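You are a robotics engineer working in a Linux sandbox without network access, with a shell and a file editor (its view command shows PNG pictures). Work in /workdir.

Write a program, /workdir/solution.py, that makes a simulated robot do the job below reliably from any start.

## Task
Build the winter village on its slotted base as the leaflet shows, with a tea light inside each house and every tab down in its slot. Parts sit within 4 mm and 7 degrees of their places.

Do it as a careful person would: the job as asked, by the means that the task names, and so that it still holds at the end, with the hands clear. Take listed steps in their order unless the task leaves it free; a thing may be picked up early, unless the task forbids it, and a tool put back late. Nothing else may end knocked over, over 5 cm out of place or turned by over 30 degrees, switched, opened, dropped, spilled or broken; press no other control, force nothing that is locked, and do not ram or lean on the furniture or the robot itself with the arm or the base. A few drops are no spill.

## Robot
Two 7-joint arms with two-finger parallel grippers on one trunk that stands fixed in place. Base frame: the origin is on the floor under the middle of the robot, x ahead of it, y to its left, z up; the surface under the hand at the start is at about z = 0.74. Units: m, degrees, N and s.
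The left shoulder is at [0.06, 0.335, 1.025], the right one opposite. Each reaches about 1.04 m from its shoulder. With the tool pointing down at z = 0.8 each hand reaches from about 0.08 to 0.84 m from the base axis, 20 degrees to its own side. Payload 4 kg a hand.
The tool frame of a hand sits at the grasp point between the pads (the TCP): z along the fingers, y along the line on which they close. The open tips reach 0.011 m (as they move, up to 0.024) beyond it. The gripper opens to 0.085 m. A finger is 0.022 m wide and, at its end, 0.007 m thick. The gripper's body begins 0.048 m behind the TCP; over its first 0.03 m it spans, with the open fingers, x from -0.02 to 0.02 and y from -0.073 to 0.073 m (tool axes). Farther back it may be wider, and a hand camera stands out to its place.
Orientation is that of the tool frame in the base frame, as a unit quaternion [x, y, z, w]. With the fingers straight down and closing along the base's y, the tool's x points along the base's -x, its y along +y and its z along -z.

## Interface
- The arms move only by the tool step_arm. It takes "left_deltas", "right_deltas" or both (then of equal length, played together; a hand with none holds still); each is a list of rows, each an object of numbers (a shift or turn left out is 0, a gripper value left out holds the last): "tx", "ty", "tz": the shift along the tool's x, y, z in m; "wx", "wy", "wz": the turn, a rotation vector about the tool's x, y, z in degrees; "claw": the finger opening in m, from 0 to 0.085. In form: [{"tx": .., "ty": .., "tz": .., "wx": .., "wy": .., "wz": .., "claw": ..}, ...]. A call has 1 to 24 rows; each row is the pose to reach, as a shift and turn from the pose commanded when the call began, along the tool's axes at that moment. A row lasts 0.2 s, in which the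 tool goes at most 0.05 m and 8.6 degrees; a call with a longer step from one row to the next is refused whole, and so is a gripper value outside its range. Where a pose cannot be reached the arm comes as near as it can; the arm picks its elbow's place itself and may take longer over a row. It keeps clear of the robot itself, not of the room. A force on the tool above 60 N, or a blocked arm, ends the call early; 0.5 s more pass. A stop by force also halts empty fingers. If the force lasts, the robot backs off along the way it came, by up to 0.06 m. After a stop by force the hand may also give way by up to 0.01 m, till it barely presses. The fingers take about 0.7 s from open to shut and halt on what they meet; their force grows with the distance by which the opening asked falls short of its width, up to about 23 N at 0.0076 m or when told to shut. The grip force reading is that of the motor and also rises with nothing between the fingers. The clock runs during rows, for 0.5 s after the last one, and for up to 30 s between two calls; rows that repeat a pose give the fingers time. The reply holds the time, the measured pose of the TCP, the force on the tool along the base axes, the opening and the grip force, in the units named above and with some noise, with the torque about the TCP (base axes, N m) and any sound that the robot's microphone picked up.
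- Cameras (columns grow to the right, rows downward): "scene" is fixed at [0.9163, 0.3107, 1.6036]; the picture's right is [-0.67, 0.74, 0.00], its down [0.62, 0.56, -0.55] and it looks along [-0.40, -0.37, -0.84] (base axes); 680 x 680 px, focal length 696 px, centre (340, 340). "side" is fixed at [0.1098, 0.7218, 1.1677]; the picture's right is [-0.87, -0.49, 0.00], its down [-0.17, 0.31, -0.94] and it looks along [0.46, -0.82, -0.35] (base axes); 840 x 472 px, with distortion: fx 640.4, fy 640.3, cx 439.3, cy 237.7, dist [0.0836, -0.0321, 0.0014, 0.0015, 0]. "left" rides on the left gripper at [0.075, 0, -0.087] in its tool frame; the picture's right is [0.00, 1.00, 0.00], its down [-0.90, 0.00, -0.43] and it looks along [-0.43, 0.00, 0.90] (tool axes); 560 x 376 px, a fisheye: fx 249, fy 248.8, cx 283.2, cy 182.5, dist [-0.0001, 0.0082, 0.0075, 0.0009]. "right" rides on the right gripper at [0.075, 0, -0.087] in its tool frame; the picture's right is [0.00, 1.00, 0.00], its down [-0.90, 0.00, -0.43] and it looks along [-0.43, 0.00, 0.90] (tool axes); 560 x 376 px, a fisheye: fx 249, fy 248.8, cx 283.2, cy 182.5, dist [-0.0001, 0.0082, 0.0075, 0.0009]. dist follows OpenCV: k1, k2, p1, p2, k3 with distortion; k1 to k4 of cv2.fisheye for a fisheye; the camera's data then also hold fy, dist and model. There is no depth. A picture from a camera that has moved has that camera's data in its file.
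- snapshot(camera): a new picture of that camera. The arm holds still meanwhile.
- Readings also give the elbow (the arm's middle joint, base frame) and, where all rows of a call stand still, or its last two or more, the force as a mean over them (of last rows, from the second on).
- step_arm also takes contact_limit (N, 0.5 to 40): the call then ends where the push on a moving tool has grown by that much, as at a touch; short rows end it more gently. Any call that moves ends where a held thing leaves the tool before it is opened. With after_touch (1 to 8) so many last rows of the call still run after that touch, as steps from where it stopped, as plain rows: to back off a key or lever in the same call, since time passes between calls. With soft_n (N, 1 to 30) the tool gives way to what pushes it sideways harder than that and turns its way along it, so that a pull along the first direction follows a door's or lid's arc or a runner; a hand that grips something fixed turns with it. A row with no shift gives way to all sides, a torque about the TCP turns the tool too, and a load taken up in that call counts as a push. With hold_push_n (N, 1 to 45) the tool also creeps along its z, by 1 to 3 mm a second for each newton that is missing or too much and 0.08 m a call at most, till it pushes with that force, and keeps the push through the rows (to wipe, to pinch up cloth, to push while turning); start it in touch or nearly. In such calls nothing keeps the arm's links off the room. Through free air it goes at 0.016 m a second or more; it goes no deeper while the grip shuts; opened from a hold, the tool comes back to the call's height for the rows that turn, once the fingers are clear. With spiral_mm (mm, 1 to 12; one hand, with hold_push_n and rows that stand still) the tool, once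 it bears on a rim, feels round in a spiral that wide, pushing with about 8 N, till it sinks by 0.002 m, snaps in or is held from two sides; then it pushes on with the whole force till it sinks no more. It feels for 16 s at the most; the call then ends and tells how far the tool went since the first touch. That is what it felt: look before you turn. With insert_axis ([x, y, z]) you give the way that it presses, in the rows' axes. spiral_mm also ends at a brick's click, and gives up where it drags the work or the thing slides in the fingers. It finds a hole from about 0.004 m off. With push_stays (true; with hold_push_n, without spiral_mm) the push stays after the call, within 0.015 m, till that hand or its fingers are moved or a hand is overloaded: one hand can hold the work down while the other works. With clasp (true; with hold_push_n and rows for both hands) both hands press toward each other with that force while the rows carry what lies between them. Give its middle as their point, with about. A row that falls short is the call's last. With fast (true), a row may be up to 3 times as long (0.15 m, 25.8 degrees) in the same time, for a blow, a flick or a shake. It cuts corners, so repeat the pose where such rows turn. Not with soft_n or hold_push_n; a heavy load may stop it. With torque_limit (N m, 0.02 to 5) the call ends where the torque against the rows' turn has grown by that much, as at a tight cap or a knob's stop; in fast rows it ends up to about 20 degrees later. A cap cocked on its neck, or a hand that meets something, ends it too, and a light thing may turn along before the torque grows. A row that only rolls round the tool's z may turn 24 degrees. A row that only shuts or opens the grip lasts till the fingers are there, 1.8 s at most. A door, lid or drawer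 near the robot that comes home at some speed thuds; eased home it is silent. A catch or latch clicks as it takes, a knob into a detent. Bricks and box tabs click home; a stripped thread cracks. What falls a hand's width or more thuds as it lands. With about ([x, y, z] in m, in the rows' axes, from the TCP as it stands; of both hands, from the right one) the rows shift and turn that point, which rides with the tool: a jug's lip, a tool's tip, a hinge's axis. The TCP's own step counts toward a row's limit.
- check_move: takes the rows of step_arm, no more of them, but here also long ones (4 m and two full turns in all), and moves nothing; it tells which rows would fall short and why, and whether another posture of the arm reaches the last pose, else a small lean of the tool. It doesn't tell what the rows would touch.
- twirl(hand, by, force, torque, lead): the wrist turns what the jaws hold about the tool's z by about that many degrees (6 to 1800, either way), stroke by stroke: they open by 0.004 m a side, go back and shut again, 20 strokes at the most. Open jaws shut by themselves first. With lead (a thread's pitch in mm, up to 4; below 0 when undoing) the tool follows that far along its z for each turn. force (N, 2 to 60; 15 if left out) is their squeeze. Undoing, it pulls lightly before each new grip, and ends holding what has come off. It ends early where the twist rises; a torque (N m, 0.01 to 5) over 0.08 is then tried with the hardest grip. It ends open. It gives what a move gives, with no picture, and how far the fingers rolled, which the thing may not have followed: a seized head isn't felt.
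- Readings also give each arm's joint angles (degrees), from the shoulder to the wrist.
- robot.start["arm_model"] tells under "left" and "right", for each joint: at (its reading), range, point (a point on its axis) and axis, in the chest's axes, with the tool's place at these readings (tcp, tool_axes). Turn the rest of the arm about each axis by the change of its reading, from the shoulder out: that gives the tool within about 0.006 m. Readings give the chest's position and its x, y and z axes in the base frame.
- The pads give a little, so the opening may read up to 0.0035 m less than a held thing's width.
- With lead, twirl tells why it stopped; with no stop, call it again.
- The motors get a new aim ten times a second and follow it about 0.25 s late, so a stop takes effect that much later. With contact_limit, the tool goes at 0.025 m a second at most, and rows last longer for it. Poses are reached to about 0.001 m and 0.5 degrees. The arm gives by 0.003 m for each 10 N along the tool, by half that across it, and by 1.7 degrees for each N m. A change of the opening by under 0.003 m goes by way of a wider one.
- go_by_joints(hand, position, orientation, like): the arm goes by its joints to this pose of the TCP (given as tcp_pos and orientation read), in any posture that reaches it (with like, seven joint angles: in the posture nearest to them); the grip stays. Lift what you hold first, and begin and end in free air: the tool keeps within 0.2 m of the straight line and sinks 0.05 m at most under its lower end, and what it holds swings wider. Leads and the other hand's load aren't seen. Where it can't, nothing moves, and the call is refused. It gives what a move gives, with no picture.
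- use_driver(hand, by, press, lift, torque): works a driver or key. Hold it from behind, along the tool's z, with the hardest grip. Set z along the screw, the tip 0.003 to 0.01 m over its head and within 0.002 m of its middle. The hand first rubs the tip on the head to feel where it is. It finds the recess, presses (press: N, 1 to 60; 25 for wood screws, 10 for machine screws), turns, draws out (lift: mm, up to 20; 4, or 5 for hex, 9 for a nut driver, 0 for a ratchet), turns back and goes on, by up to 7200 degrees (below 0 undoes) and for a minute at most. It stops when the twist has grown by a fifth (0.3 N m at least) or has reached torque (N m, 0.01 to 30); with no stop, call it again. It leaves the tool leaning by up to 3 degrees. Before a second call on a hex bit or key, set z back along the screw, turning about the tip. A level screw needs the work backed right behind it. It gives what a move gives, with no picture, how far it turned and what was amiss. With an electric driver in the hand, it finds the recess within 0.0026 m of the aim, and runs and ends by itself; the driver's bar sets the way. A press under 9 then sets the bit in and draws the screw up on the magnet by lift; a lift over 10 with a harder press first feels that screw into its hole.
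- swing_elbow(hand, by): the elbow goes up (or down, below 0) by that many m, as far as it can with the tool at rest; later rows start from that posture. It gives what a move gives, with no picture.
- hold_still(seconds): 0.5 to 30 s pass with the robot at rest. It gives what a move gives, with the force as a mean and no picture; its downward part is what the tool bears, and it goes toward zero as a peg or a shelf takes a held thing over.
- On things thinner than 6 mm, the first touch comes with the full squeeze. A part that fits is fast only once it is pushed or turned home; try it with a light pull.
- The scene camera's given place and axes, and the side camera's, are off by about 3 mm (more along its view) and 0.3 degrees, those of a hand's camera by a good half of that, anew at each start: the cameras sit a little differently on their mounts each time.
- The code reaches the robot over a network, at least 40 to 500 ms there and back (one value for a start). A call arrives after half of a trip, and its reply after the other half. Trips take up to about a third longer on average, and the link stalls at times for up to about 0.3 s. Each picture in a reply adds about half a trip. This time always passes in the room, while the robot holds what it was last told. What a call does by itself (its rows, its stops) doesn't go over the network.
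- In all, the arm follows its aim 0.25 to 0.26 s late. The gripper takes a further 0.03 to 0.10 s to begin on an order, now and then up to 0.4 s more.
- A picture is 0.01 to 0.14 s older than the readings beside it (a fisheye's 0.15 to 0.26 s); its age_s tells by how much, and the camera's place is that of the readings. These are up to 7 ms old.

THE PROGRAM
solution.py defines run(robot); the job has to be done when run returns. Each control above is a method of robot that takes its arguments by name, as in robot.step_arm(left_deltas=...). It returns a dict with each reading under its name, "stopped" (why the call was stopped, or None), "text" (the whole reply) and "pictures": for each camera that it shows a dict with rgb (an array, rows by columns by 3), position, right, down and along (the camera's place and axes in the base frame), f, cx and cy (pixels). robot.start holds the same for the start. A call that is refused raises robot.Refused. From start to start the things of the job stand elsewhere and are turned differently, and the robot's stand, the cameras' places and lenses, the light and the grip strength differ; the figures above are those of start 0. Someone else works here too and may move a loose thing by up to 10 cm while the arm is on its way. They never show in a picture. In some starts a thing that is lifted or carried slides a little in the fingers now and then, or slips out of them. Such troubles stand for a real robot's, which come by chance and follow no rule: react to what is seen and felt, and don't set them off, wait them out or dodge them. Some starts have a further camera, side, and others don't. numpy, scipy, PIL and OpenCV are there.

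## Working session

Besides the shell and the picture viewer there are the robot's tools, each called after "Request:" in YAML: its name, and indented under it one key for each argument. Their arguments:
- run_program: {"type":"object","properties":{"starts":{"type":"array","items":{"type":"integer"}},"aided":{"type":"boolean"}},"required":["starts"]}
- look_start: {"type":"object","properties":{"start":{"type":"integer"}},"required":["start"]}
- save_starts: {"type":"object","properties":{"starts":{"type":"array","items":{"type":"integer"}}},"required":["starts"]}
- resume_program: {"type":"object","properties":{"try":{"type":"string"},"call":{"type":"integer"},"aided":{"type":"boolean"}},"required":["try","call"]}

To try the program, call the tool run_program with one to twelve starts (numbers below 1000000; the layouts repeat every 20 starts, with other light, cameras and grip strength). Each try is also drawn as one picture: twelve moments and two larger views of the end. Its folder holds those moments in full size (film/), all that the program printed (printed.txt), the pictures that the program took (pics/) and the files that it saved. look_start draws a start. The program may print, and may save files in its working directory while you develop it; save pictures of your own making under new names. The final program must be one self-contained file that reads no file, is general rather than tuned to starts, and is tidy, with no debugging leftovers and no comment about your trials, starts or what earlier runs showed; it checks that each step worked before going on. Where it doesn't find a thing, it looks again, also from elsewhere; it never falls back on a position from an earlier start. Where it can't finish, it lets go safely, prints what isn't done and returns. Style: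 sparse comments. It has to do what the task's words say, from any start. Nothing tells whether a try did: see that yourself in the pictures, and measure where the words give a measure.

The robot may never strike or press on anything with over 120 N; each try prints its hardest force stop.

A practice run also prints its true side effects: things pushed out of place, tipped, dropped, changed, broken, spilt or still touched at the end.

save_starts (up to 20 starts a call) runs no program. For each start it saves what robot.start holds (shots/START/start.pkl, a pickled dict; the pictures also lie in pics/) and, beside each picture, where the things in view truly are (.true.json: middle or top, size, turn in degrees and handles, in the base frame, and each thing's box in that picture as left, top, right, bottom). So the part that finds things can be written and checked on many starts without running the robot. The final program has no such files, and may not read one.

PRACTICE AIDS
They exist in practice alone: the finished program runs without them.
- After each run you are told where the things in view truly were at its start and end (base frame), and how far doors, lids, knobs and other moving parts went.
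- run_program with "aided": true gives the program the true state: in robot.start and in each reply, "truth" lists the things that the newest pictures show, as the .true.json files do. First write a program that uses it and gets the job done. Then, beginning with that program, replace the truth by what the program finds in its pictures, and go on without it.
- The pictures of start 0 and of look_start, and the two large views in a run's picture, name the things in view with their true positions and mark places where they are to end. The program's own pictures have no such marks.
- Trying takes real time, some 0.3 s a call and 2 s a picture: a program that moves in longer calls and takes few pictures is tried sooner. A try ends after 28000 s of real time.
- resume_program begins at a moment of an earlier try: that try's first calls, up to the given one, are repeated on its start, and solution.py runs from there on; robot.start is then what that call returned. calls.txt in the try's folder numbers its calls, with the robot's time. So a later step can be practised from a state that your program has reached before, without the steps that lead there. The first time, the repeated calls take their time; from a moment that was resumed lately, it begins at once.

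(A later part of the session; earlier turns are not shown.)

```bash
cd /workdir; cat src/e_job.py
```

```text
# ---------------------------------------------------------------- planning

def cheapest(options, limit=np.inf):
    return [option[1:] for option in sorted(options, key=lambda option: option[0]) if option[0] < limit]


class Planner:
    """Finds the grips and hand-overs that bring a part to its place."""

    def __init__(self, bench, part, place):
        self.bench, self.part, self.finals = bench, part, {}
        self.others, self.high = bench.bodies(part) + [bench.table, bench.leaflet], bench.ceiling() + 0.02
        self.goals = [bench.base.pose @ place @ turn(z=yaw) for yaw in range(0, 360, part.kind.period)]

    def room_for(self, pose, grip, rooms=(0.017, 0.009), margin=0.0025):
        """The first of the rooms by which the fingers can open round the part without touching anything."""
        tool = pose @ grip.pose @ shift(z=-0.0038 * grip.flush)
        back = tool @ shift(z=-0.025)
        for room in rooms:
            shut, wide = (gripper_shape(round(min(width, 0.085) / MM)) for width in (grip.width, grip.width + room))
            way = [Body(wide, tool), Body(shut, tool), Body(wide, tool @ shift(z=-0.012)), Body(wide, back),
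                   Body(shut, shift(z=0.02) @ tool), Body(wide, shift(z=0.03) @ back)]
            if all(body.clear_of(self.others, margin) for body in way):
                if way[0].clear_of([Body(self.part.shape, pose)], 0.001):
                    return room
        return None

    def deliveries(self, offers, margin=0.0018):
        """Of the offers (cost, hand, grip), those that can set the part in its place, the least awkward first."""
        options = [(cost + hand.strain(goal @ grip.pose, self.high + grip.pose[2, 3]), hand, grip, goal)
                   for cost, hand, grip in offers if cost < np.inf for goal in self.goals]
        return ((hand, grip, goal) for hand, grip, goal in cheapest(options, 11)
                if self.room_for(goal, grip, [0.008], margin))

    def goal_for(self, hand, grip):
        by_edges = self.part.kind.form == "card" and grip.width > 0.01
        return None if by_edges else next((goal for _, _, goal in self.deliveries([(0, hand, grip)], 0.001)), None)

    def meeting(self, giver, held, grip):
        """The pose of the part in which the other hand can take it by a grip, if there is one."""
        a, b = held.pose[:3, 2], grip.pose[:3, 2]
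        bodies = [Body(gripper_shape(round(g.width / MM) + room), g.pose) for room in (0, 11) for g in (held, grip)]
        if angle_between(a, b) < 65 or not all(body.clear_of(bodies[1::2], 0.005) for body in bodies[::2]):
            return None
        frame = np.eye(4)
        frame[:3, :3] = Rotation.align_vectors([(0, -giver.side, 0), -UP], [a - b, a + b + 0.01])[0].as_matrix()
        frame = frame @ shift(*-(held.pose + grip.pose)[:3, 3] / 2)
        poses = [shift(0.42, 0, self.high + 0.12) @ turn(y=pitch) @ frame for pitch in range(0, 360, 20)]
        options = cheapest((giver.strain(p @ held.pose) + giver.mate.strain(p @ grip.pose), p) for p in poses)
        return options[0][0] if options else None

    def relay(self, giver, held, twice=False):
        """How the other hand takes the part over, to set it in its place or else to pass it back."""
        taker, kind = giver.mate, self.part.kind
        if taker not in self.finals:
            offers = [(grip.cost, taker, grip) for grip in top_grips(kind)]
            self.finals[taker] = dict.fromkeys(grip for _, grip, _ in islice(self.deliveries(offers), 120))
        for grip in sorted(other_grips(kind), key=lambda grip: grip.cost)[:200] if twice else self.finals[taker]:
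            pose = self.meeting(giver, held, grip)
            if pose is not None and (not twice or self.relay(taker, grip)):
                return grip, pose
        return None

    def offers(self, grips):
        part = self.part
        rise = self.high - part.skin[:, 2].min()
        tools = [(grip, part.pose @ grip.pose) for grip in grips]
        return [(grip.cost + hand.strain(tool, tool[2, 3] + rise) - 4 * hand.side * part.centre[1], hand, grip)
                for grip, tool in tools if tool[2, 2] < -0.35 for hand in self.bench.hands]

    def pickup(self):
        """The hand, the grip and the fingers' room for taking the part up, if it can be."""
        grips = top_grips(self.part.kind)
        for hand, grip, _ in self.deliveries(self.offers(grips)):
            if room := self.room_for(self.part.pose, grip):
                return hand, grip, room
        options = cheapest(self.offers(grips + other_grips(self.part.kind)))
        options = ((hand, grip, self.room_for(self.part.pose, grip)) for hand, grip in options)
        options = list(islice((option for option in options if option[2]), 40))
        for twice, (hand, grip, room) in product((False, True), options):
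            if self.goal_for(hand, grip) is not None or self.relay(hand, grip, twice):
                return hand, grip, room
        return None


# ---------------------------------------------------------------- the job

class Builder(Bench):
    def close_on(self, hand, part, grip):
        """From just short of a grip, feels forward and shuts the fingers."""
        tool = part.pose @ grip.pose @ shift(z=0.0015 * grip.flush)
        hand.settle(tool @ shift(z=-APPROACH), (APPROACH + 0.024) * UP, 0.0008)
        if hand.feel(APPROACH * tool[:3, 2], 5, 0.004):
            raise Trouble(f"the fingers met something on the way to the {part.kind.name}")
        if grip.flush:
            hand.settle(tool, 0.024 * UP)
        hand.grasp(part, grip)

    def way_out(self, hand):
        """A first move after which the held part can rise without catching under anything."""
        def snags(way):
            stages = [way / 2] + [way + rise * UP for rise in np.arange(0, 0.07, 0.008)]
            return sum(not Body(body.shape, shift(*stage) @ body.pose).clear_of(self.bodies(hand.part), -0.001)
                       for stage in stages for body in (hand.part, hand.body))
        ways = [0.015 * UP, *lifted(np.vstack([circle(0.012, corners=8), circle(0.025, corners=8)]), 0.012)]
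        return next((way for way in ways if not snags(way)), ways[0])

    def fetch(self, kind, place):
        if kind in self.missing():
            self.seek(kind)
        target = (self.base.pose @ place)[:3, 3]
        for part in sorted(self.spares(kind), key=lambda part: (self.racked(part), length(part.centre - target))):
            plan = Planner(self, part, place).pickup()
            self.moving = part = self.locate(plan[0] if plan else self.hand_near(part.centre), part)
            if plan := Planner(self, part, place).pickup():
                hand, grip, room = plan
                with hand.attempt(part.pose @ grip.pose):
                    self.go(hand, part.pose @ grip.pose @ shift(z=-APPROACH), grip.width + room)
                    self.close_on(hand, part, grip)
                return hand.move(shift(*self.way_out(hand)) @ hand.aim, step=0.008)
        raise Trouble(f"no hand can take the {kind.name}" if self.spares(kind) else f"no {kind.name} is to be seen")

    def inspect(self, hand):
        """Shows the held part to the other hand, to learn just how it sits in the fingers."""
        part, watcher = hand.part, hand.mate
        yaw = 135 if part.kind.form == "light" else 180
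        self.go(hand, shift(z=0.02) @ self.raised(hand, self.over_mat(hand, -0.08, 0.02, 0, yaw)))
        post = tool_pose(0, 0, 0, 90 * watcher.side, -58 * watcher.side) @ CAMERA
        self.travel(watcher, placed_at(post, part.centre + (0, 0.19 * watcher.side, 0.11)) @ inverse(CAMERA), 0.085)
        views = [self.look(watcher), self.look(hand)]
        tips = hand.pose @ shift(z=0.015)
        slides = twist(list(product(range(-9, 10, 2), [0], range(-6, 15, 2), [0], range(-20, 21, 4), [0])))
        poses = tips @ slides @ inverse(tips) @ part.pose
        poses = [refine(part.shape, pose, views, [hand.body], [0.5, 0.1, 0.5, 0.03, 0.5, 0.03], inverse(pose) @ tips)
                 for pose in (part.pose, poses[likeness(part.shape, poses, views, every=2).argmax()])]
        fits = [(likeness(part.shape, pose[None], views, [hand.body])[0] - doubt, pose)
                for pose, doubt in zip(poses, (0, 0.04))]
        if max(score for score, _ in fits) < LIKE + 0.05:
            for pose in poses_around(part.kind, part.centre, part.kind.middle, views):
                turned = fit(part.kind, pose, views, [hand.body])
                fits.append((turned.score - 0.15, turned.pose))
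        part.score, part.pose = max(fits, key=lambda option: option[0])
        hand.hold = inverse(hand.pose) @ part.pose
        if part.score < FAINT:
            self.put_down(hand)
            raise Trouble(f"the {part.kind.name} is not seen in the fingers")

    def hand_over(self, giver, grip, meeting):
        part, taker = giver.part, giver.mate
        with giver.attempt(meeting @ giver.grip.pose):
            self.go(giver, meeting @ giver.grip.pose)
            tool = part.pose @ grip.pose
            self.travel(taker, tool @ shift(z=-0.1), grip.width + 0.014)
            taker.move(tool @ shift(z=-APPROACH), step=0.02, rest=2)
            self.close_on(taker, part, grip)
        self.let_go(giver)

    def find_base_again(self, hand):
        self.base.pose = refine(self.base.shape, self.base.pose, [self.look(hand)], self.bodies(self.base),
                                [4, 4, 0.05, 0.01, 0.01, 1.5], reaches=(9, 4, 2))
        for part in self.parts:
            if part.place is not None:
                part.pose = self.base.pose @ part.place

    def seat(self, hand, place):
        part, entry = hand.part, hand.part.kind.entry + 0.002

        def target(height, aside=0.0):
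            return self.base.pose @ place @ shift(0, aside, height) @ hand.grip.pose

        def proud():
            return (hand.pose - target(0))[2, 3]
        aside = next((way for way in (0, 0.003, -0.003)
                      if Body(part.shape, target(entry + 0.003, way) @ hand.hold).clear_of(self.bodies(part), 0.002)), 0)
        self.go(hand, target(entry + 0.018, aside))
        if hand.feel(-0.015 * UP, 4, 0.004):
            raise Trouble(f"the {part.kind.name} met something over its place")
        hand.move(target(entry + 0.003, aside), rest=2)
        self.find_base_again(hand)
        hand.move(target(entry), step=0.003)
        hand.settle(target(entry), hand.hold[:3, 3])
        for remedy in hand.wiggle, hand.spiral if hand.failed else hand.wiggle:
            hand.feel(-UP * (proud() + 0.006), 6)
            if proud() > 0.002:
                remedy()
            if proud() < 0.002:
                return
        hand.move(target(entry + 0.003), step=0.005)
        raise Trouble(f"the {part.kind.name} did not go down into its place")

    def let_go(self, hand):
        hand.release()
        back = hand.aim @ shift(z=-0.08 if hand.mate.part else -0.025)
        hand.move(back, self.raised(hand, back), step=0.02)

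    def put_down(self, hand):
        """Sets what a hand holds on the freest spot of the mat."""
        taken = apply(inverse(self.mat.pose), np.vstack([body.skin for body in self.bodies(hand.part)]))
        taken = taken[taken[:, 2] > (2 - BASE_HEIGHT) * MM, :2]
        spots = [((x, y * hand.side), self.raised(hand, self.over_mat(hand, x, y, 0, 150)))
                 for x, y in product(np.arange(-0.16, 0.05, 0.02), np.arange(-0.1, 0.33, 0.02))]
        self.go(hand, max(spots, key=lambda spot: length(taken - spot[0]).min() - 0.01 * hand.strain(spot[1]))[1])
        hand.feel(UP * (TABLE_TOP - hand.part.skin[:, 2].min()), 3, 0.005)
        self.let_go(hand)

    def deliver(self, place):
        part = self.holder.part
        for _ in range(4):
            hand = self.holder
            self.inspect(hand)
            planner = Planner(self, part, place)
            goal = planner.goal_for(hand, hand.grip)
            if goal is not None:
                with hand.attempt(goal @ hand.grip.pose):
                    self.seat(hand, inverse(self.base.pose) @ goal)
                self.let_go(hand)
                return self.confirm(hand, part, place)
            relay = planner.relay(hand, hand.grip) or planner.relay(hand, hand.grip, True)
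            if not relay:
                break
            self.hand_over(hand, *relay)
        self.put_down(self.holder)
        raise Trouble(f"the {part.kind.name} had to be put down")

    def confirm(self, hand, part, place):
        part.place = place
        self.moving = part = self.locate(hand, part)
        if not self.fills(part, place):
            raise Trouble(f"the {part.kind.name} does not sit in its place")
        self.moving, part.place, part.pose = None, place, self.base.pose @ place

    def recover(self):
        for hand in self.hands:
            if not hand.part:
                with suppress(Trouble):
                    self.let_go(hand)
        if self.moving in self.parts and not self.holder:
            self.forget(self.moving)

    def install(self, kind, place):
        for hand in self.hands:
            hand.failed.clear()
        for _ in range(TRIES):
            try:
                if not self.holder:
                    self.fetch(kind, place)
                return self.deliver(place)
            except Trouble as trouble:
                print(f"Setback: {trouble}.")
                self.recover()
        raise Trouble(f"the {kind.name} could not be brought to its place")

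    def review(self):
        """Checks once more the parts that a later step could have shifted."""
        views = [self.look_from(hand, self.over_mat(hand, *station), 0.085) for hand in self.hands
                 for station in ((-0.11, 0.16, 0.15, 90), (0.02, 0.24, 0.15, 90, -20))]
        for part in [part for part in self.parts if not part.kind.enclosed]:
            if self.update(part, views) < LIKE - 0.1 or not self.fills(part, part.place):
                with suppress(Trouble):
                    self.confirm(self.hand_near(part.centre), part, part.place)

    def build(self):
        self.take_stock()
        for _ in range(3):
            for step in self.open_steps():
                self.install(*step)
            self.review()
            if not self.open_steps():
                return

    def stand_back(self):
        if self.holder:
            with suppress(Trouble):
                self.put_down(self.holder)
        for hand in self.hands:
            with suppress(Trouble):
                self.travel(hand, self.rest_pose(hand))


def run(robot):
    builder = Builder(robot)
    try:
        builder.build()
    except (Trouble, robot.Refused) as trouble:
        print(f"Stopping: {trouble}.")
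    builder.stand_back()
    undone = [kind.name for kind, _ in builder.open_steps()]
    print(f"Not in place: {', '.join(undone)}." if undone else "The village is built.")
```

```bash
cd /workdir; cat src/d_bench.py
```

```text
# ---------------------------------------------------------------- the bench

FAINT, LIKE, SURE = 0.3, 0.5, 0.72
APPROACH = 0.034
TRIES = 12
SEARCHED = np.stack([ground_grid(np.arange(-0.26, 0.3, 0.006), np.arange(-0.6, 0.6, 0.006), z)
                     for z in (-0.016, -0.005, 0.006, 0.022, 0.04, 0.062, 0.085)], 2)
OVER_BASE = (abs(SEARCHED - 0.05 * UP) < (0.07, 0.15, 0.05)).all(-1)


def nearest(views, point, count):
    return sorted((view for view in views if view.sees(point[None], [])[0]),
                  key=lambda view: length(view.eye - point))[:count]


def peaks(shares, count):
    points, shares = SEARCHED.reshape(-1, 3), np.maximum(shares, 0).ravel()
    for _ in range(count):
        if shares.max() > 0.06:
            peak = points[shares.argmax()]
            around = (length(points - peak) < 0.035) * shares ** 4
            yield around @ points / around.sum()
            shares[length((points - peak)[:, :2]) < 0.045] = 0


def distinct(parts, spacing):
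    kept = []
    for part in parts:
        if all(length(part.centre - other.centre) > spacing for other in kept):
            kept.append(part)
    return kept


class Bench:
    """What is known of the things on the table, and how the hands get about over them."""

    def __init__(self, robot):
        readings = dict(robot.start)
        self.robot, self.hands = robot, [Hand(robot, name, readings) for name in ("left", "right")]
        self.base, self.mat, self.table = Body(base_shape()), Body(mat_shape()), Body(table_shape())
        self.leaflet, self.scenery = Body(leaflet_shape()), 0.0
        self.steps, self.parts, self.last_seen, self.moving = leaflet_steps(), [], {}, None
        self.hands[0].mate, self.hands[1].mate = self.hands[::-1]

    @property
    def holder(self):
        return next((hand for hand in self.hands if hand.part), None)

    def bodies(self, *without):
        return [body for body in [self.base, self.mat] + self.parts if body not in without]

    def missing(self):
        kinds = [kind for kind, _ in self.steps]
        for part in self.parts:
            kinds.remove(part.kind)
        return kinds

    def open_steps(self):
        return [(kind, place) for kind, place in self.steps if not any(part.place is place for part in self.parts)]

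    def spares(self, kind):
        return [part for part in self.parts if part.kind is kind and part.place is None]

    def forget(self, part):
        self.parts.remove(part)
        self.last_seen[part.kind], part.place = part.centre, None

    def ceiling(self):
        return max(body.skin[:, 2].max() for body in self.bodies(*(hand.part for hand in self.hands))) + 0.015

    def raised(self, hand, pose):
        """The pose, lifted till the hand and its load are over everything."""
        points = gripper_shape(10).skin
        if hand.part:
            points = np.vstack([points, apply(hand.hold, hand.part.shape.skin)])
        ceiling = max(self.ceiling(), self.base.pose[2, 3] + 0.09)
        return shift(z=max(ceiling - apply(pose, points)[:, 2].min(), 0)) @ pose

    def travel(self, hand, target, claw=None):
        """Goes up, across and down; failing that by way of an easy posture, or else by the joints."""
        start, end = self.raised(hand, hand.aim), self.raised(hand, target)
        x, y, z, yaw, *tilt = hand.state(start)
        detours = [tool_pose(x, y, z, 165 * hand.side, *tilt), tool_pose(x, y, z, yaw)]
        for route in [[]] + [[self.raised(hand, detour)] for detour in detours]:
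            if hand.can_follow(start, *route, end, target):
                return hand.move(start, *route, end, target, claw=claw, rest=4)
        hand.move(placed_at(start, (x, y, max(z, self.ceiling() + 0.17))))
        hand.swing(shift(z=0.05) @ end)
        hand.move(end, target, claw=claw, rest=4)

    def rest_pose(self, hand, aside=0.0):
        y = max(hand.side * self.mat.pose[1, 3] + 0.40, aside)
        return tool_pose(0.42, hand.side * y, self.mat.pose[2, 3] + 0.2, 90 * hand.side, -30 * hand.side)

    def go(self, hand, target, claw=None):
        """Travels to a pose once the other hand is out of the way."""
        other = hand.mate
        needed = max(other.side * pose[1, 3] for pose in (hand.aim, target, target @ shift(z=-0.25))) + 0.28
        if other.side * other.aim[1, 3] < needed - 0.01:
            self.travel(other, self.rest_pose(other, needed))
        self.travel(hand, target, claw)

    def look(self, hand):
        """A picture from a hand, white-balanced on the base and the mat."""
        view = View(self.robot.snapshot(camera=hand.name)["pictures"][hand.name], hand)
        if length((hand.pose - hand.aim)[:3, 3]) > 0.0025 or length(rotvec(inverse(hand.pose) @ hand.aim)) > 0.8:
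            hand.aim = hand.pose
        whites = [np.full((3, 3), 210.0)]
        for body, colour, shade in ((self.base, WHITE, 1.0), (self.mat, SLATE, (0.365, 0.413, 0.414))):
            points = apply(body.pose, body.shape.faces[body.shape.face_colours == colour, 0])
            points = points[view.sees(points, self.bodies() + [hand.mate.body])]
            whites.append(view.rgb[view.cell(view.project(points))] / shade + 0.1)
        whites = np.vstack(whites)
        return view.develop(np.median(whites / whites[:, 1:2], 0) * np.median(whites[:, 1]))

    def look_from(self, hand, pose, claw=None):
        self.go(hand, pose, claw)
        return self.look(hand)

    def stations(self, hand, point):
        """Tool poses over everything from which the hand's camera has a point in view, with their costs."""
        for yaw, tilt in product(range(30, 241, 30), ((0, 0), (22, 0), (-22, 0), (0, 22), (0, -22))):
            pose = self.raised(hand, tool_pose(*point + 0.07 * UP, yaw * hand.side, *tilt))
            camera = pose @ CAMERA
            for across in (-36, -18, 0, 18, 36):
                ray = (camera @ turn(x=12) @ turn(y=across))[:3, 2]
                way = point - camera[:3, 3]
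                station = shift(*way - ray * way[2] / ray[2]) @ pose
                change = hand.state(station) - hand.state(hand.aim)
                cost = hand.strain(station) + 8 * length(change[:3]) + abs(change[3]) / 90
                clear = all(self.leaflet.distance(apply(station, [-back * UP]), room) >= room
                            for back, room in ((0, 0.07), (0.11, 0.12)))
                if clear and cost < np.inf:
                    yield station, cost

    def look_at(self, hand, body, count=2):
        """Pictures of a body from the sides that show it best."""
        points, normals = body.shape.faces[::1 + len(body.shape.faces) // 50].transpose(1, 0, 2)
        points, normals = apply(body.pose, points), normals @ body.pose[:3, :3].T
        middle, others, options, views = points.mean(0), self.bodies(body, self.mat), [], []
        for station, cost in self.stations(hand, middle):
            eye = apply(station, CAMERA[:3, 3])
            shown = np.clip(2.5 * normals @ unit(eye - middle) - 0.3, 0, 1) * in_sight(eye, points, others)
            options.append([(0.01 + shown.mean()) / length(eye - middle) * 0.87 ** cost, station, unit(eye - middle)])
        for _ in options[:count + 3]:
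            _, station, side = max(options, key=lambda option: option[0])
            with suppress(Trouble), hand.attempt(station):
                views.append(self.look_from(hand, station, 0.085))
            if len(views) == count:
                return views
            for option in options:
                option[0] *= min(angle_between(side, option[2]) / 45, 1)
        raise Trouble(f"the {hand.name} hand cannot get a view")

    def hand_near(self, point):
        return min(self.hands, key=lambda hand: min((cost for _, cost in self.stations(hand, point)), default=np.inf))

    def over_mat(self, hand, x, y, z, yaw, tilt_x=0.0, tilt_y=0.0):
        """A tool pose over the kit, given for the left hand and mirrored for the right."""
        return tool_pose(*apply(self.mat.pose, (x, hand.side * y, z)), hand.side * yaw, hand.side * tilt_x, tilt_y)

    def find_kit(self):
        hands = {hand.name: hand for hand in self.hands}
        found = [find_base(self.base.shape, View(picture, hands.get(name)))
                 for name, picture in self.robot.start["pictures"].items()]
        for hand in self.hands:
            hand.swing(tool_pose(0.42, 0.36 * hand.side, TABLE_TOP + 0.32, 90 * hand.side))
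        for hand, x in product(self.hands, (0.45, 0.6)):
            if max(score for _, score in found) < LIKE:
                home = hand.aim
                hand.move(tool_pose(x, 0.12 * hand.side, TABLE_TOP + 0.34, 180 * hand.side))
                picture = self.robot.snapshot(camera=hand.name)["pictures"][hand.name]
                found.append(find_base(self.base.shape, View(picture, hand)))
                hand.move(home)
        pose, score = max(found, key=lambda f: f[1])
        if score < LIKE:
            raise Trouble("the base is nowhere to be seen")
        self.base.pose = self.mat.pose = self.table.pose = pose

    def calibrate(self, hand):
        stations = [(0, 0.07, 0.10, 90, -25), (0.01, 0.03, 0.05, 90), (-0.01, 0.02, 0.06, 180),
                    (-0.03, 0.02, 0.10, 200, 0, -20), (0, -0.02, 0.05, 265)]
        self.go(hand, self.over_mat(hand, *stations[0]), 0.085)
        views = [self.look(hand)]
        for station in stations[1:]:
            hand.move(self.over_mat(hand, *station), rest=4)
            views.append(self.look(hand))
        pose, hand.mount = calibrate(self.base, views)
        if likeness(self.base.shape, pose[None], views, [])[0] < LIKE:
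            raise Trouble(f"the {hand.name} camera does not show the base")
        self.base.pose = self.mat.pose = self.table.pose = pose
        return views

    def find_leaflet(self, views):
        foot = self.mat.pose @ on_base(0, 0, -BASE_HEIGHT - MAT_HEIGHT, 0)
        poses = foot @ twist(list(product(range(140, 290, 8), range(-120, 121, 30), [0], [0], [0], range(-24, 25, 3))))
        pose = poses[likeness(self.leaflet.shape, poses, views, every=3).argmax()]
        self.leaflet.pose = refine(self.leaflet.shape, pose, views, self.bodies(), [5, 15, 0.1, 0.01, 0.01, 2])

    def survey(self, hand):
        stations = [(-0.10, 0.05, 0.2, 200), (0.05, 0.10, 0.19, 180), (0.08, 0.29, 0.17, 180), (-0.13, 0.29, 0.18, 50)]
        return [self.look_from(hand, self.over_mat(hand, *station), 0.085) for station in stations]

    def rack_poses(self, reach):
        """For each empty rack, the poses of a card that stands in it up to reach mm off its middle."""
        trials = twist([(x, 0, 0, lean, 0, 0) for x in range(-reach, reach + 1, 2) for lean in range(-4, 5, 2)])
        racks = [self.mat.pose @ on_base(x, y, -BASE_HEIGHT, 90) for x, y in RACKS]
        return [rack @ trials for rack in racks if all(length((rack - p.pose)[:3, 3]) > 0.02 for p in self.parts)]

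    def find_racked(self, views):
        kinds, racks = [kind for kind in self.missing() if kind.form == "card"], self.rack_poses(4)
        near = [nearest(views, poses[0, :3, 3], 4) for poses in racks]
        scores = {kind: np.array([likeness(kind.shape, *rack) for rack in zip(racks, near)]) for kind in set(kinds)}
        table = np.array([scores[kind] for kind in kinds])
        found = {rack: Part(kinds[k], racks[rack][table[k, rack].argmax()])
                 for k, rack in zip(*linear_sum_assignment(-table.max(2)))}
        self.parts += found.values()
        for rack, part in found.items():
            if self.update(part, near[rack]) < FAINT - 0.12:
                self.parts.remove(part)

    def racked(self, part):
        local = inverse(self.mat.pose) @ part.pose
        return part.kind.form == "card" and local[2, 2] > 0.99 and abs(local[2, 3] + BASE_HEIGHT * MM) < 0.003

    def fills(self, part, place):
        off, middle = inverse(self.base.pose @ place) @ part.pose, part.kind.middle
        square = part.kind.form == "light" or abs(off[1, 1]) > np.cos(np.radians(6))
        return square and angle_between(off[:3, 2], UP) < 6 and length(apply(off, middle) - middle) < 0.0035

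    def update(self, part, views):
        """Fits a part to new pictures; returns its likeness."""
        spread = [3, 1, 0.2, 1.5, 0.3, 0.7] if self.racked(part) else [4, 4, 2, 4, 4, 4]
        part.pose = refine(part.shape, part.pose, views, self.bodies(part), spread, reaches=(4, 2, 2))
        return likeness(part.shape, part.pose[None], views, self.bodies(part))[0]

    def strays(self, views):
        """How much of each colour shows at the searched points without a known thing to account for it."""
        points, known = apply(self.mat.pose, SEARCHED), [self.base, self.leaflet] + self.parts
        votes, seen = 0.0, 0.5
        for view in views:
            clear = length(points - view.eye) < 0.5
            clear[clear] = view.sees(points[clear], known)
            colours = view.unexplained(known)[view.cell(view.project(points))]
            votes += clear[..., None] * np.cbrt(uniform_filter(colours, (5, 5, 1, 1)))
            seen += clear[..., None]
        # The roots favour what all the pictures agree on over what one of them shows strongly.
        return (votes / seen) ** 3 - self.scenery

    def rests(self, part):
        """Tells whether a part could lie as it was fitted; a flat card is set level with what bears it."""
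        firm, skin = [self.base, self.mat, self.table], part.skin
        gap = min(body.distance(skin, 0.01) for body in firm)
        twin = any(length(part.centre - other.centre) < 0.008 for other in self.parts if other.kind is part.kind)
        if twin or gap > 0.003 and part.clear_of(self.parts, 0.003) or not part.clear_of(self.parts, -0.002):
            return False
        if gap < -0.003:
            above = skin[part.shape.skin[:, 2] > TAB * MM]
            return part.pose[2, 2] > 0.85 and min(body.distance(above, 0.01) for body in firm) > -0.002
        if gap < 0.003 and part.kind.form == "card" and abs(part.pose[2, 1]) > 0.95:
            part.pose = shift(z=-gap - 0.0003) @ part.pose
        return True

    def spots(self, kind, strays, count):
        """Where the colours of a part show, each with the middle of that colour on the part."""
        shape = kind.shape
        for colour in sorted(set(shape.face_colours)):
            # On the white base, a white part shows only by its flame, chimney or scarf.
            weight = 1 if colour == kind.colour else 8 * OVER_BASE * (kind.colour == WHITE)
            for peak in peaks(strays[..., colour] * weight, count):
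                yield apply(self.mat.pose, peak), shape.faces[shape.face_colours == colour, 0].mean(0)

    def sightings(self, kinds, views, lead=None):
        """Unknown parts that the pictures may show, the likeliest first; given a lead, only those close to it."""
        strays, found = self.strays(views), []

        def showing(point):
            near = nearest(views, point, 3)
            return near if len(near) > 1 and (not lead or length(point - lead.centre) < 0.06) else None
        for kind in dict.fromkeys(kinds):
            poses, spots = ([lead.pose], [(lead.centre, kind.middle)]) if lead else ([], [])
            for point, pivot in *spots, *self.spots(kind, strays, len(kinds) + 3):
                if near := showing(point):
                    poses += poses_around(kind, point, pivot, near)
            for trials in self.rack_poses(30) if kind.form == "card" else ():
                if near := showing(trials[:, :3, 3].mean(0) + kind.middle):
                    poses.append(trials[likeness(kind.shape, trials, near).argmax()])
            poses += [self.base.pose @ place for wanted, place in self.open_steps() if wanted is kind]
            for pose in poses:
                if near := showing(apply(pose, kind.middle)):
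                    found.append(fit(kind, pose, near, self.bodies()))
        for part in found:
            part.score -= 0.2 * (part.score > FAINT and not self.rests(part))
        return sorted((part for part in found if part.score > FAINT), key=lambda part: -part.score)

    def locate(self, hand, part):
        """Looks closely at a part, and around it if it is not in its rack or place."""
        views = self.look_at(hand, part)
        if self.update(part, views) > LIKE - 0.1:
            if self.racked(part) if part.place is None else self.fills(part, part.place):
                return part
        self.forget(part)
        for found in self.sightings([part.kind], views, part):
            if found.score > LIKE - 0.05:
                self.parts.append(found)
                return found
        raise Trouble(f"the {part.kind.name} is not where it was")

    def leads(self, kind):
        """What resembles a missing part: first around where it last was, then all over the table."""
        if kind in self.last_seen:
            area = Body(Shape(6).paint(circle(50), 0, 1, WHITE),
                        shift(*self.last_seen[kind][:2], self.base.pose[2, 3] + 0.002))
            with suppress(Trouble):
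                views = self.look_at(self.hand_near(area.pose[:3, 3]), area, 3)
                yield from distinct(self.sightings([kind], views), 0.04)[:2]
        views = [view for hand in self.hands for view in self.survey(hand)]
        yield from distinct(self.sightings([kind], views), 0.04)[:4]

    def seek(self, kind):
        best = Part(kind, None)
        for lead in self.leads(kind):
            with suppress(Trouble):
                views = self.look_at(self.hand_near(lead.centre), lead, 3)
                best = max([best] + self.sightings([kind], views, lead), key=lambda part: part.score)
            if best.score > SURE or best.score > LIKE and self.racked(best):
                break
        if best.score > LIKE:
            self.parts.append(best)

    def take_stock(self):
        self.find_kit()
        close, views = [], []
        for hand in self.hands:
            close += self.calibrate(hand)
            views += self.survey(hand)
        self.find_leaflet(close[::2] + views)
        self.find_racked(views)
        for part in distinct(self.sightings(self.missing(), views), 0.03):
            if part.kind in self.missing() and part.score > SURE - 0.07:
                self.parts.append(part)
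        for kind in self.missing():
            self.seek(kind)
        if not self.missing():
            self.scenery = self.strays(views)
```

```bash
cd /workdir; cat src/c_arm.py src/z_debug.py src/x_drop.py src/x_run.py
```

```text
# ---------------------------------------------------------------- moving

UPPER_ARM, FOREARM = 0.421, 0.314


def tool_pose(x, y, z, yaw, tilt_x=0.0, tilt_y=0.0):
    return shift(x, y, z) @ turn(tilt_x, tilt_y) @ turn(z=yaw) @ turn(y=180)


def eased(rows):
    """Fractions of a move that would take so many rows at full speed, starting and ending gently."""
    for n in range(1, 1000):
        speeds = np.minimum(np.minimum(np.arange(1, n + 1), np.arange(n, 0, -1) - 0.6) / 3, 1)
        if speeds.sum() >= rows:
            return speeds.cumsum() / speeds.sum()


class Hand:
    def __init__(self, robot, name, readings):
        self.robot, self.name, self.readings = robot, name, readings
        self.side = 1 if name == "left" else -1
        self.shoulder = np.add(readings["chest position"], robot.start["arm_model"][name]["point"][1])
        self.aim, self.mount = self.pose, np.eye(4)
        self.part = self.hold = self.mate = None
        self.width, self.failed = 0.0, []

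    @property
    def pose(self):
        pose = shift(*self.readings[f"{self.name}_tcp_pos"])
        pose[:3, :3] = Rotation.from_quat(self.readings[f"{self.name}_orientation"]).as_matrix()
        return pose

    @property
    def opening(self):
        return float(np.clip(self.readings[f"{self.name}_opening"], 0, 0.085))

    @property
    def body(self):
        return Body(gripper_shape(round(self.opening / MM)), self.pose)

    @property
    def grip(self):
        return Grip(inverse(self.hold), self.width)

    @contextmanager
    def attempt(self, pose):
        """Makes the hand shy of a pose at which it runs into trouble."""
        try:
            yield
        except Trouble:
            self.failed.append(pose)
            raise

    def state(self, pose):
        """The arguments of tool_pose, with the yaw unwound into this wrist's range."""
        x, up = pose[:3, 0], -pose[:3, 2]
        level = x[:2] - up[:2] * x[2] / (1 + up[2] + 1e-9)
        yaw = np.degrees(np.arctan2(-level[1], -level[0]))
        tilt = unit(np.array([-up[1], up[0]])) * angle_between(up, UP)
        return np.array([*pose[:3, 3], self.side * ((self.side * yaw + 20) % 360 - 20), *tilt])

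    def strain(self, pose, height=0.0):
        """How awkward a pose is for the arm, also when raised to a height; infinite if out of reach."""
        wrist = pose[:3, 3] - 0.31 * pose[:3, 2] - self.shoulder
        spans = length(np.array([wrist, wrist + UP * max(height - pose[2, 3], 0)]))
        stretch, tilt = abs(spans - 0.492).max(), angle_between(pose[:3, 2], -UP)
        failures = sum(abs(pose - failed).max() < 0.3 and length((pose - failed)[:3, 3]) < 0.04
                       for failed in self.failed)
        if stretch > 0.23 or tilt > 95 or wrist[0] < 0.05 or failures > 2:
            return np.inf
        # The wrist's bend and roll follow from the forearm's direction, with the elbow up and a little out.
        along, share = wrist / spans[0], (spans[0] ** 2 + FOREARM ** 2 - UPPER_ARM ** 2) / (2 * spans[0] * FOREARM)
        elbow = unit(unit(UP - along * along[2]) + 0.27 * self.side * np.array([-along[1], along[0], 0]))
        x, y, z = (along * share - elbow * np.sqrt(1 - share ** 2)) @ pose[:3, :3]
        roll = abs(np.degrees(np.arctan2(y, x)))
        if roll > 140 - 0.6 * tilt or not -0.2 < z < 0.92:
            return np.inf
        return max(stretch - 0.19, 0) * 40 + (roll / 105) ** 2 + tilt / 20 + failures ** 2

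    def rows(self, poses, claw=None):
        rows = []
        for step in inverse(self.aim) @ np.array(poses):
            row = dict(zip(("tx", "ty", "tz", "wx", "wy", "wz"), np.r_[step[:3, 3], rotvec(step)].tolist()))
            rows.append(row if claw is None else dict(row, claw=float(min(claw, 0.085))))
        return {f"{self.name}_deltas": rows}

    def path(self, waypoints, step, angle=8.0, spacing=eased):
        legs, start = [], self.state(self.aim)
        for end in map(self.state, waypoints):
            change = end - start
            rows = max(length(change[:3]) / step, (abs(change[3]) + length(change[4:])) / angle)
            if rows > 0.002:
                legs.append([tool_pose(*(start + change * share)) for share in spacing(rows)])
            start = end
        return legs

    def can_follow(self, *waypoints):
        legs = self.path(waypoints, 0.5, 100, lambda rows: np.linspace(0, 1, int(rows) + 2)[1:])
        try:
            reply = self.robot.check_move(**self.rows(sum(legs, [self.aim])))
        except self.robot.Refused:
            return False
        return not any("fall short" in key for key in reply)

    def take(self, reply):
        self.readings.update(reply)
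        stopped = reply["stopped"] or ""
        if stopped or any("out of reach" in key for key in reply):
            self.aim = self.pose
        self.check_load()
        self.mate.check_load()
        return stopped

    def check_load(self):
        if self.part:
            self.part.pose = self.pose @ self.hold
            if self.opening < min(self.width - 0.0015, 0.7 * self.width):
                part, self.part = self.part, None
                raise Trouble(f"the {part.kind.name} slipped out of the fingers")

    def play(self, poses, claw=None, **options):
        """One call of step_arm; returns why it was stopped, if it was."""
        rows, self.aim = self.rows(poses, claw), poses[-1]
        return self.take(self.robot.step_arm(**rows, **options))

    def move(self, *waypoints, step=0.045, claw=None, rest=1):
        calls = [[]]
        for leg in self.path(waypoints, step) + [[waypoints[-1]] * rest]:
            if len(calls[-1]) + len(leg) > 24 >= len(leg):
                calls.append([])
            for pose in leg:
                if len(calls[-1]) == 24:
                    calls.append([])
                calls[-1].append(pose)
        for poses in calls:
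            stopped = self.play(poses, claw)
            if stopped or length((self.pose - poses[-1])[:3, 3]) > 0.02 or self.aim is not poses[-1]:
                self.aim = self.pose
                raise Trouble(f"the {self.name} arm did not get there: {stopped or 'out of reach'}")

    def swing(self, pose):
        """Goes by the joints, if possible into a posture with the elbow up and out."""
        goal = dict(hand=self.name, position=pose[:3, 3].tolist(),
                    orientation=Rotation.from_matrix(pose[:3, :3]).as_quat().tolist())
        for posture in dict(like=[-25.0, 20.0, -35.0, 90.0, 12.0, 78.0, 160 - self.side * self.state(pose)[3]]), {}:
            with suppress(self.robot.Refused):
                reply, self.aim = self.robot.go_by_joints(**goal, **posture), pose
                if not self.take(reply):
                    return
        raise Trouble(f"the {self.name} arm finds no way to where it is needed")

    def settle(self, target, point, tolerance=0.0004):
        """Trims the pose until a point that rides with the tool is where the target has it."""
        for _ in range(4):
            error = apply(target, point) - apply(self.pose, point)
            if length(error[:2]) < tolerance and abs(error[2]) < 2 * tolerance:
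                return
            self.play([shift(*0.8 * error) @ self.aim] * 2)

    def feel(self, way, limit, step=0.002):
        """Goes along a way until the push has grown by limit; tells whether it did."""
        count = int(np.ceil(length(way) / step))
        poses = [shift(*(way * (k + 1) / count)) @ self.aim for k in range(count)]
        return any(self.play(poses[k:k + 24], contact_limit=limit) for k in range(0, count, 24))

    def wiggle(self):
        """Presses down while rocking across the grip."""
        poses = [self.aim @ shift(y=step * MM) for step in (0.7, 0.7, -0.7, -0.7, 1.3, 1.3, -1.3, -1.3, 0, 0)]
        self.play(poses, hold_push_n=8)
        self.aim = self.pose

    def spiral(self):
        down = (-UP @ self.aim[:3, :3]).tolist()
        self.play([self.aim] * 10, hold_push_n=9, spiral_mm=3, insert_axis=down)
        self.aim = self.pose

    def grasp(self, part, grip):
        self.play([self.aim] * 2, claw=0)
        if not grip.width - min(0.004, grip.width / 2) < self.opening < grip.width + 0.004:
            raise Trouble(f"the fingers did not close on the {part.kind.name}")
        # The pads centre and square the part; only its offset in their plane remains.
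        pads = shift(z=0.015)
        offset = inverse(self.pose @ pads) @ part.pose @ grip.pose @ pads
        self.hold = pads @ shift(offset[0, 3], 0, offset[2, 3]) @ turn(y=rotvec(offset)[1]) @ inverse(grip.pose @ pads)
        self.part, self.width = part, grip.width

    def release(self):
        self.part = None
        self.play([self.aim] * 2, claw=self.opening + 0.008)


# ---------------------------------------------------------------- gripping

class Grip:
    """A pose of the tool on a part. Flush finger tips may touch what the part lies on."""

    def __init__(self, pose, width, cost=0.0, flush=False):
        self.pose, self.width, self.cost, self.flush = pose, width, cost, flush


def grip_at(tips, width, *details):
    return Grip(tips @ turn(y=180) @ shift(z=-tip_reach(width)), width, *details)


@lru_cache(maxsize=None)
def top_grips(kind):
    """The grips from above by which a part can be set in its place."""
    grips, leans = [], range(-42, 43, 7)
    if kind.form == "card":
        pad = ground_grid(np.arange(-10, 11, 2), np.arange(1, 30, 2), 0).reshape(-1, 3)[:, [0, 2, 1]] * MM
        for offset, depth, lean in product(range(-16, 17, 4), (40, 25, 20, 15, 11), leans):
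            tips = shift(offset * MM, 0, kind.height - depth * MM) @ turn(y=lean)
            area = 4 * (outline_distance(kind.outline, apply(tips, pad)[:, ::2] / MM) < 0).sum()
            if area > 70:
                cost = abs(lean) / 14 + abs(offset) / 16 + max(300 / area, 1) + abs(1 - 25 / depth) - 1
                grips += [grip_at(tips @ turn(z=yaw), 0.003, cost) for yaw in (0, 180)]
    elif kind.form == "roof":
        for yaw, depth, lean in product(range(0, 360, 90), (14, 11), leans):
            tips = shift(z=kind.height - depth * MM) @ turn(z=yaw) @ turn(y=lean)
            grips.append(grip_at(tips, 0.014, abs(lean) / 14 + (14 - depth) / 4 + 0.3 * (yaw % 180 == 0)))
    else:
        for yaw, height, lean in product(range(0, 360, 15), (7.5, 10), leans):
            tips = shift(z=height * MM) @ turn(z=yaw) @ turn(y=lean) @ shift(x=-8 * MM * np.sin(np.radians(lean)))
            grips.append(grip_at(tips, 0.036, abs(lean) / 10 + (height - 7.5) / 3))
    return grips


def pinches(kind, frame, depths):
    """Grips from all round the y of a frame that meet the part on opposite sides."""
    for angle in range(0, 360, 18):
        approach = shift(*kind.middle) @ frame @ turn(y=angle)
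        points = apply(inverse(approach), kind.shape.rims) / MM
        for offset in range(-42, 43, 7):
            core, pad, around = (points[abs(points[:, 0] - offset) < half] for half in (8, 11, 13))
            if not len(core) or np.ptp(around[:, 1]) > min(np.ptp(core[:, 1]) + 1, 74):
                continue
            low, high = pad[:, 1].min(), pad[:, 1].max()
            sides = [pad[abs(pad[:, 1] - y) < 0.4, ::2] for y in (low, high)]
            for depth in depths:
                tip = min(side[:, 1].max() for side in sides) - depth
                a, b = (side[side[:, 1] > tip] for side in sides)
                skew = length(a[:, None] - b).min() / (high - low)
                if skew < 0.12:
                    patch = max(length(np.ptp(side, axis=0)) for side in (a, b))
                    cost = 6 / depth + 6 / (patch + 1) + length(a.mean(0) + b.mean(0)) / 50 + 20 * skew
                    tips = approach @ shift(offset * MM, (low + high) / 2 * MM, tip * MM)
                    yield from (grip_at(tips @ turn(z=yaw), (high - low) * MM, cost, depth < 4) for yaw in (0, 180))


@lru_cache(maxsize=None)
def other_grips(kind):
    """Grips for taking a part up however it lies, to be passed to the other hand."""
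    if kind.form == "card":
        ways = [(np.eye(4), (12, 18))] + [(turn(y=yaw) @ turn(z=90), (3, 6, 11)) for yaw in range(0, 180, 10)]
    elif kind.form == "roof":
        ways = [(turn(z=yaw), (8, 14, 22)) for yaw in (0, 90)]
    else:
        ways = [(turn(z=yaw), (7, 12)) for yaw in np.arange(0, 180, 22.5)]
    return [grip for way in ways for grip in pinches(kind, *way) if kind.form == "card" or grip.width > 0.01]


# ======== development only
import pickle as _pk, time as _time, traceback as _tb
np.set_printoptions(precision=2, suppress=True, linewidth=220)
_TIME = {}; _CALLS = []; _REC = []; _T = {}; _B = [None]
def log(*a):
    b = _B[0]
    with open('log.txt', 'a') as f: print(f"[{b.hands[0].readings['clock'] if b else 0:.0f}]", *a, file=f)
def _d(a, b):
    r = inverse(a) @ b
    return np.r_[r[:3, 3] * 1e3, rotvec(r)].round(1)
def _drop(kw):
    b = _B[0]; h = b and b.holder
    if not h or h.name + '_deltas' not in kw or not _DROP: return False
    st = [f.name for f in _tb.extract_stack()]; step = len(b.open_steps()); q = _DROP * (.6 if 'wall' in h.part.kind.name else 1)
    when = _T.setdefault(('drop', step), _T['rng'].choice(['inspect', 'seat', 'no'], p=[.75 * q, .25 * q, 1 - q]))
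    if when not in st or 'travel' not in st: return False
    _T['drop', step] = 'no'; rows = kw[h.name + '_deltas']
    k = min(int(_T['rng'].uniform() * (len(rows) - 4)) + 2, 17, len(rows) - 1)
    kw[h.name + '_deltas'] = rows[:k] + [dict(rows[k], claw=min(h.opening + .012, .085))] * 2 + [dict(rows[k], claw=0.0)] * 4
    return True
class _Spy:
    def __init__(s, robot):
        s._r = robot; s.start = robot.start; s.Refused = robot.Refused; s.n = 0
    def __getattr__(s, name):
        def call(**kw):
            s.n += 1
            t0 = _time.time()
            drop = name == 'step_arm' and _drop(kw)
            try:
                r = getattr(s._r, name)(**kw)
                if drop: r = dict(r, stopped='practice drop')
            except s.Refused as e:
                log('REFUSED', s.n, name, str(e)[:200]); raise
            k = name + ('_spiral' if 'spiral_mm' in kw else ''); _TIME[k] = _TIME.get(k, 0) + np.array([1, _time.time() - t0])
            if name == 'snapshot':
                _T['truth'] = r.get('truth'); _T['pic'] = r['pictures'][kw['camera']]
            if name == 'step_arm':
                h = 'left' if 'left_deltas' in kw else 'right'; _CALLS.append((s.n, h, r['clock'], r[h + '_tcp_pos'], r[h + '_opening'], r[h + '_joint angles'], r['stopped'], [f.name for f in _tb.extract_stack() if f.name != 'g'][-7:-1]))
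            if name == 'check_move':
                k = {k: v for k, v in r.items() if 'fall short' in k}
                if k: log('  check_move', s.n, str(k)[:300])
            elif name != 'snapshot':
                if r.get('stopped') and 'as much' not in r['stopped'] and 'it sank' not in r['stopped']: log('  stopped', s.n, r['stopped'][:160])
                k = {k: v for k, v in r.items() if 'reach' in k or 'sound' in k or 'heard' in k or 'microphone' in k}
                if k: log('  note', s.n, str(k)[:300])
            return r
        return call
def _wrap(cls, name, after=None, before=None):
    f = getattr(cls, name)
    def g(self, *a, **k):
        pre = before(self, *a) if before else None
        try: r = f(self, *a, **k)
        except Trouble as e:
            if not getattr(e, 'seen', 0): log('TROUBLE in', name, 'call', _B[0].robot.n, ':', e)
            e.seen = 1; raise
        if after: after(self, r, pre, *a)
        return r
    setattr(cls, name, g)
def _truth(part):
    T = _T.get('truth')
    if isinstance(T, dict): T = T.get('things', sum([v if isinstance(v, list) else [] for v in T.values()], []))
    T = [t for t in T or [] if all(w in t['name'] for w in part.kind.name.split()) and 'centre' in t]
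    if not T: return ''
    t = min(T, key=lambda t: length(t['centre'] - part.centre))
    return f"truth-est {(t['centre'] - apply(part.pose, [0, 0, part.kind.height / 2])) * 1e3} tilt {t.get('tilt')}/{angle_between(part.pose[:3, 2], UP):.0f}"
def _looked(self, view, pre, hand):
    _REC.append(dict(n=self.robot.n, hand=hand.name, pic=dict(_T['pic'], rgb=cv2.imencode('.png', _T['pic']['rgb'])[1]), pose=hand.pose, opening=hand.opening, mount=hand.mount,
                     other=(hand.mate.pose, hand.mate.opening), base=self.base.pose, mat=self.mat.pose, leaflet=self.leaflet.pose, truth=_T['truth'],
                     why=[f.name for f in _tb.extract_stack() if f.name not in ('g', '_looked', 'look_from', '<listcomp>')][-1],
                     parts=[(p.kind.name, p.pose, p.place, [h.name for h in self.hands if h.part is p]) for p in self.parts]))
_wrap(Bench, '__init__', lambda s, r, p, *a: _B.__setitem__(0, s))
_wrap(Bench, 'look', _looked)
_wrap(Bench, 'calibrate', lambda s, r, p, h: log('cal', h.name, s.base.pose[:3, 3] * 1e3, _d(np.eye(4), h.mount)))
_wrap(Bench, 'update', lambda s, r, p, part, v: (len(v) < 3 or r < .4 or part.place is not None) and log('  placed' if part.place is not None else '  update', part.kind.name, f'{r:.2f}', _off(part) if part.place is not None else _d(p, part.pose), _truth(part)), lambda s, part, v: part.pose)
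def _off(part):
    m = shift(*part.kind.middle)
    return min((_d(_B[0].base.pose @ part.place @ turn(z=y) @ m, part.pose @ m) for y in range(0, 360, part.kind.period)), key=lambda d: abs(d[5]))
_wrap(Bench, 'sightings', lambda s, r, p, k, v, lead=None: log('  close' if lead else '  loose', s.robot.n, [('%.2f' % q.score, (q.centre * 1e3).round().astype(int).tolist(), _truth(q)) for q in distinct(r, .03)[:len(k) + 1]], '%.0fs' % (_time.time() - p)), lambda *a: _time.time())
_wrap(Hand, 'swing', lambda s, r, p, pose: log('  swing', s.name, s.readings[s.name + '_joint angles']))
_wrap(Builder, 'install', None, lambda s, k, pl: log('STEP', k.name, 'call', s.robot.n))
_wrap(Planner, 'pickup', lambda s, r, p: (not r or _time.time() - p > 8) and log('  pickup', bool(r), '%.1fs' % (_time.time() - p)), lambda *a: _time.time())
_wrap(Builder, 'close_on', lambda s, r, p, h, part, g: log('  closed', h.name, 'call', s.robot.n, 'cost %.1f w %.1f/%.1f' % (g.cost, g.width * 1e3, h.opening * 1e3), 'flush' * g.flush, h.state(h.pose)[3:].round(), _d(g.pose, h.grip.pose)))
_wrap(Builder, 'way_out', lambda s, r, p, h: r[2] < .014 and log('  way out', r * 1e3))
_wrap(Builder, 'hand_over', None, lambda s, *a: log('  hand over'))
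_wrap(Builder, 'put_down', None, lambda s, *a: log('  PUT DOWN'))
_wrap(Builder, 'review', None, lambda s, *a: log('REVIEW', s.robot.n))
_wrap(Builder, 'inspect', lambda s, r, p, h: log('  inspect', _d(p, h.hold), '%.2f' % h.part.score), lambda s, h: h.hold)
def _rel(h): return _d(_B[0].base.pose @ _T['place'], h.part.pose)[:3] if h.part and 'place' in _T else ''
_wrap(Builder, 'seat', lambda s, r, p, h, pl: _T.pop('place'), lambda s, h, pl: _T.__setitem__('place', pl))
_wrap(Hand, 'feel', lambda s, r, p, *a: s.part and r and log('  feel', p, '->', _rel(s)), lambda s, *a: _rel(s))
_wrap(Hand, 'wiggle', lambda s, r, p, *a: log('  wiggle', _rel(s), s.readings[s.name + '_contact_force']))
_wrap(Hand, 'spiral', lambda s, r, p, *a: log('  spiral %.1fs' % (s.readings['clock'] - p), _rel(s), s.readings[s.name + '_contact_force']), lambda s, *a: s.readings['clock'])
_run = run
def run(robot):
    _T['rng'] = np.random.default_rng(int(abs(sum(robot.start['left_tcp_pos']) + robot.start['pictures']['scene']['rgb'].mean()) * 1e4) + _SEED)
    try: _run(_Spy(robot))
    except Exception: log(_tb.format_exc())
    log('END open', [k.name for k, _ in _B[0].open_steps()], _TIME, _time.process_time())
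    _pk.dump(_REC, open('rec.pkl', 'wb')); _pk.dump(_CALLS, open('calls.pkl', 'wb'))
_DROP = 0.75; _SEED = 1
_DROP = 0; _SEED = 0
```

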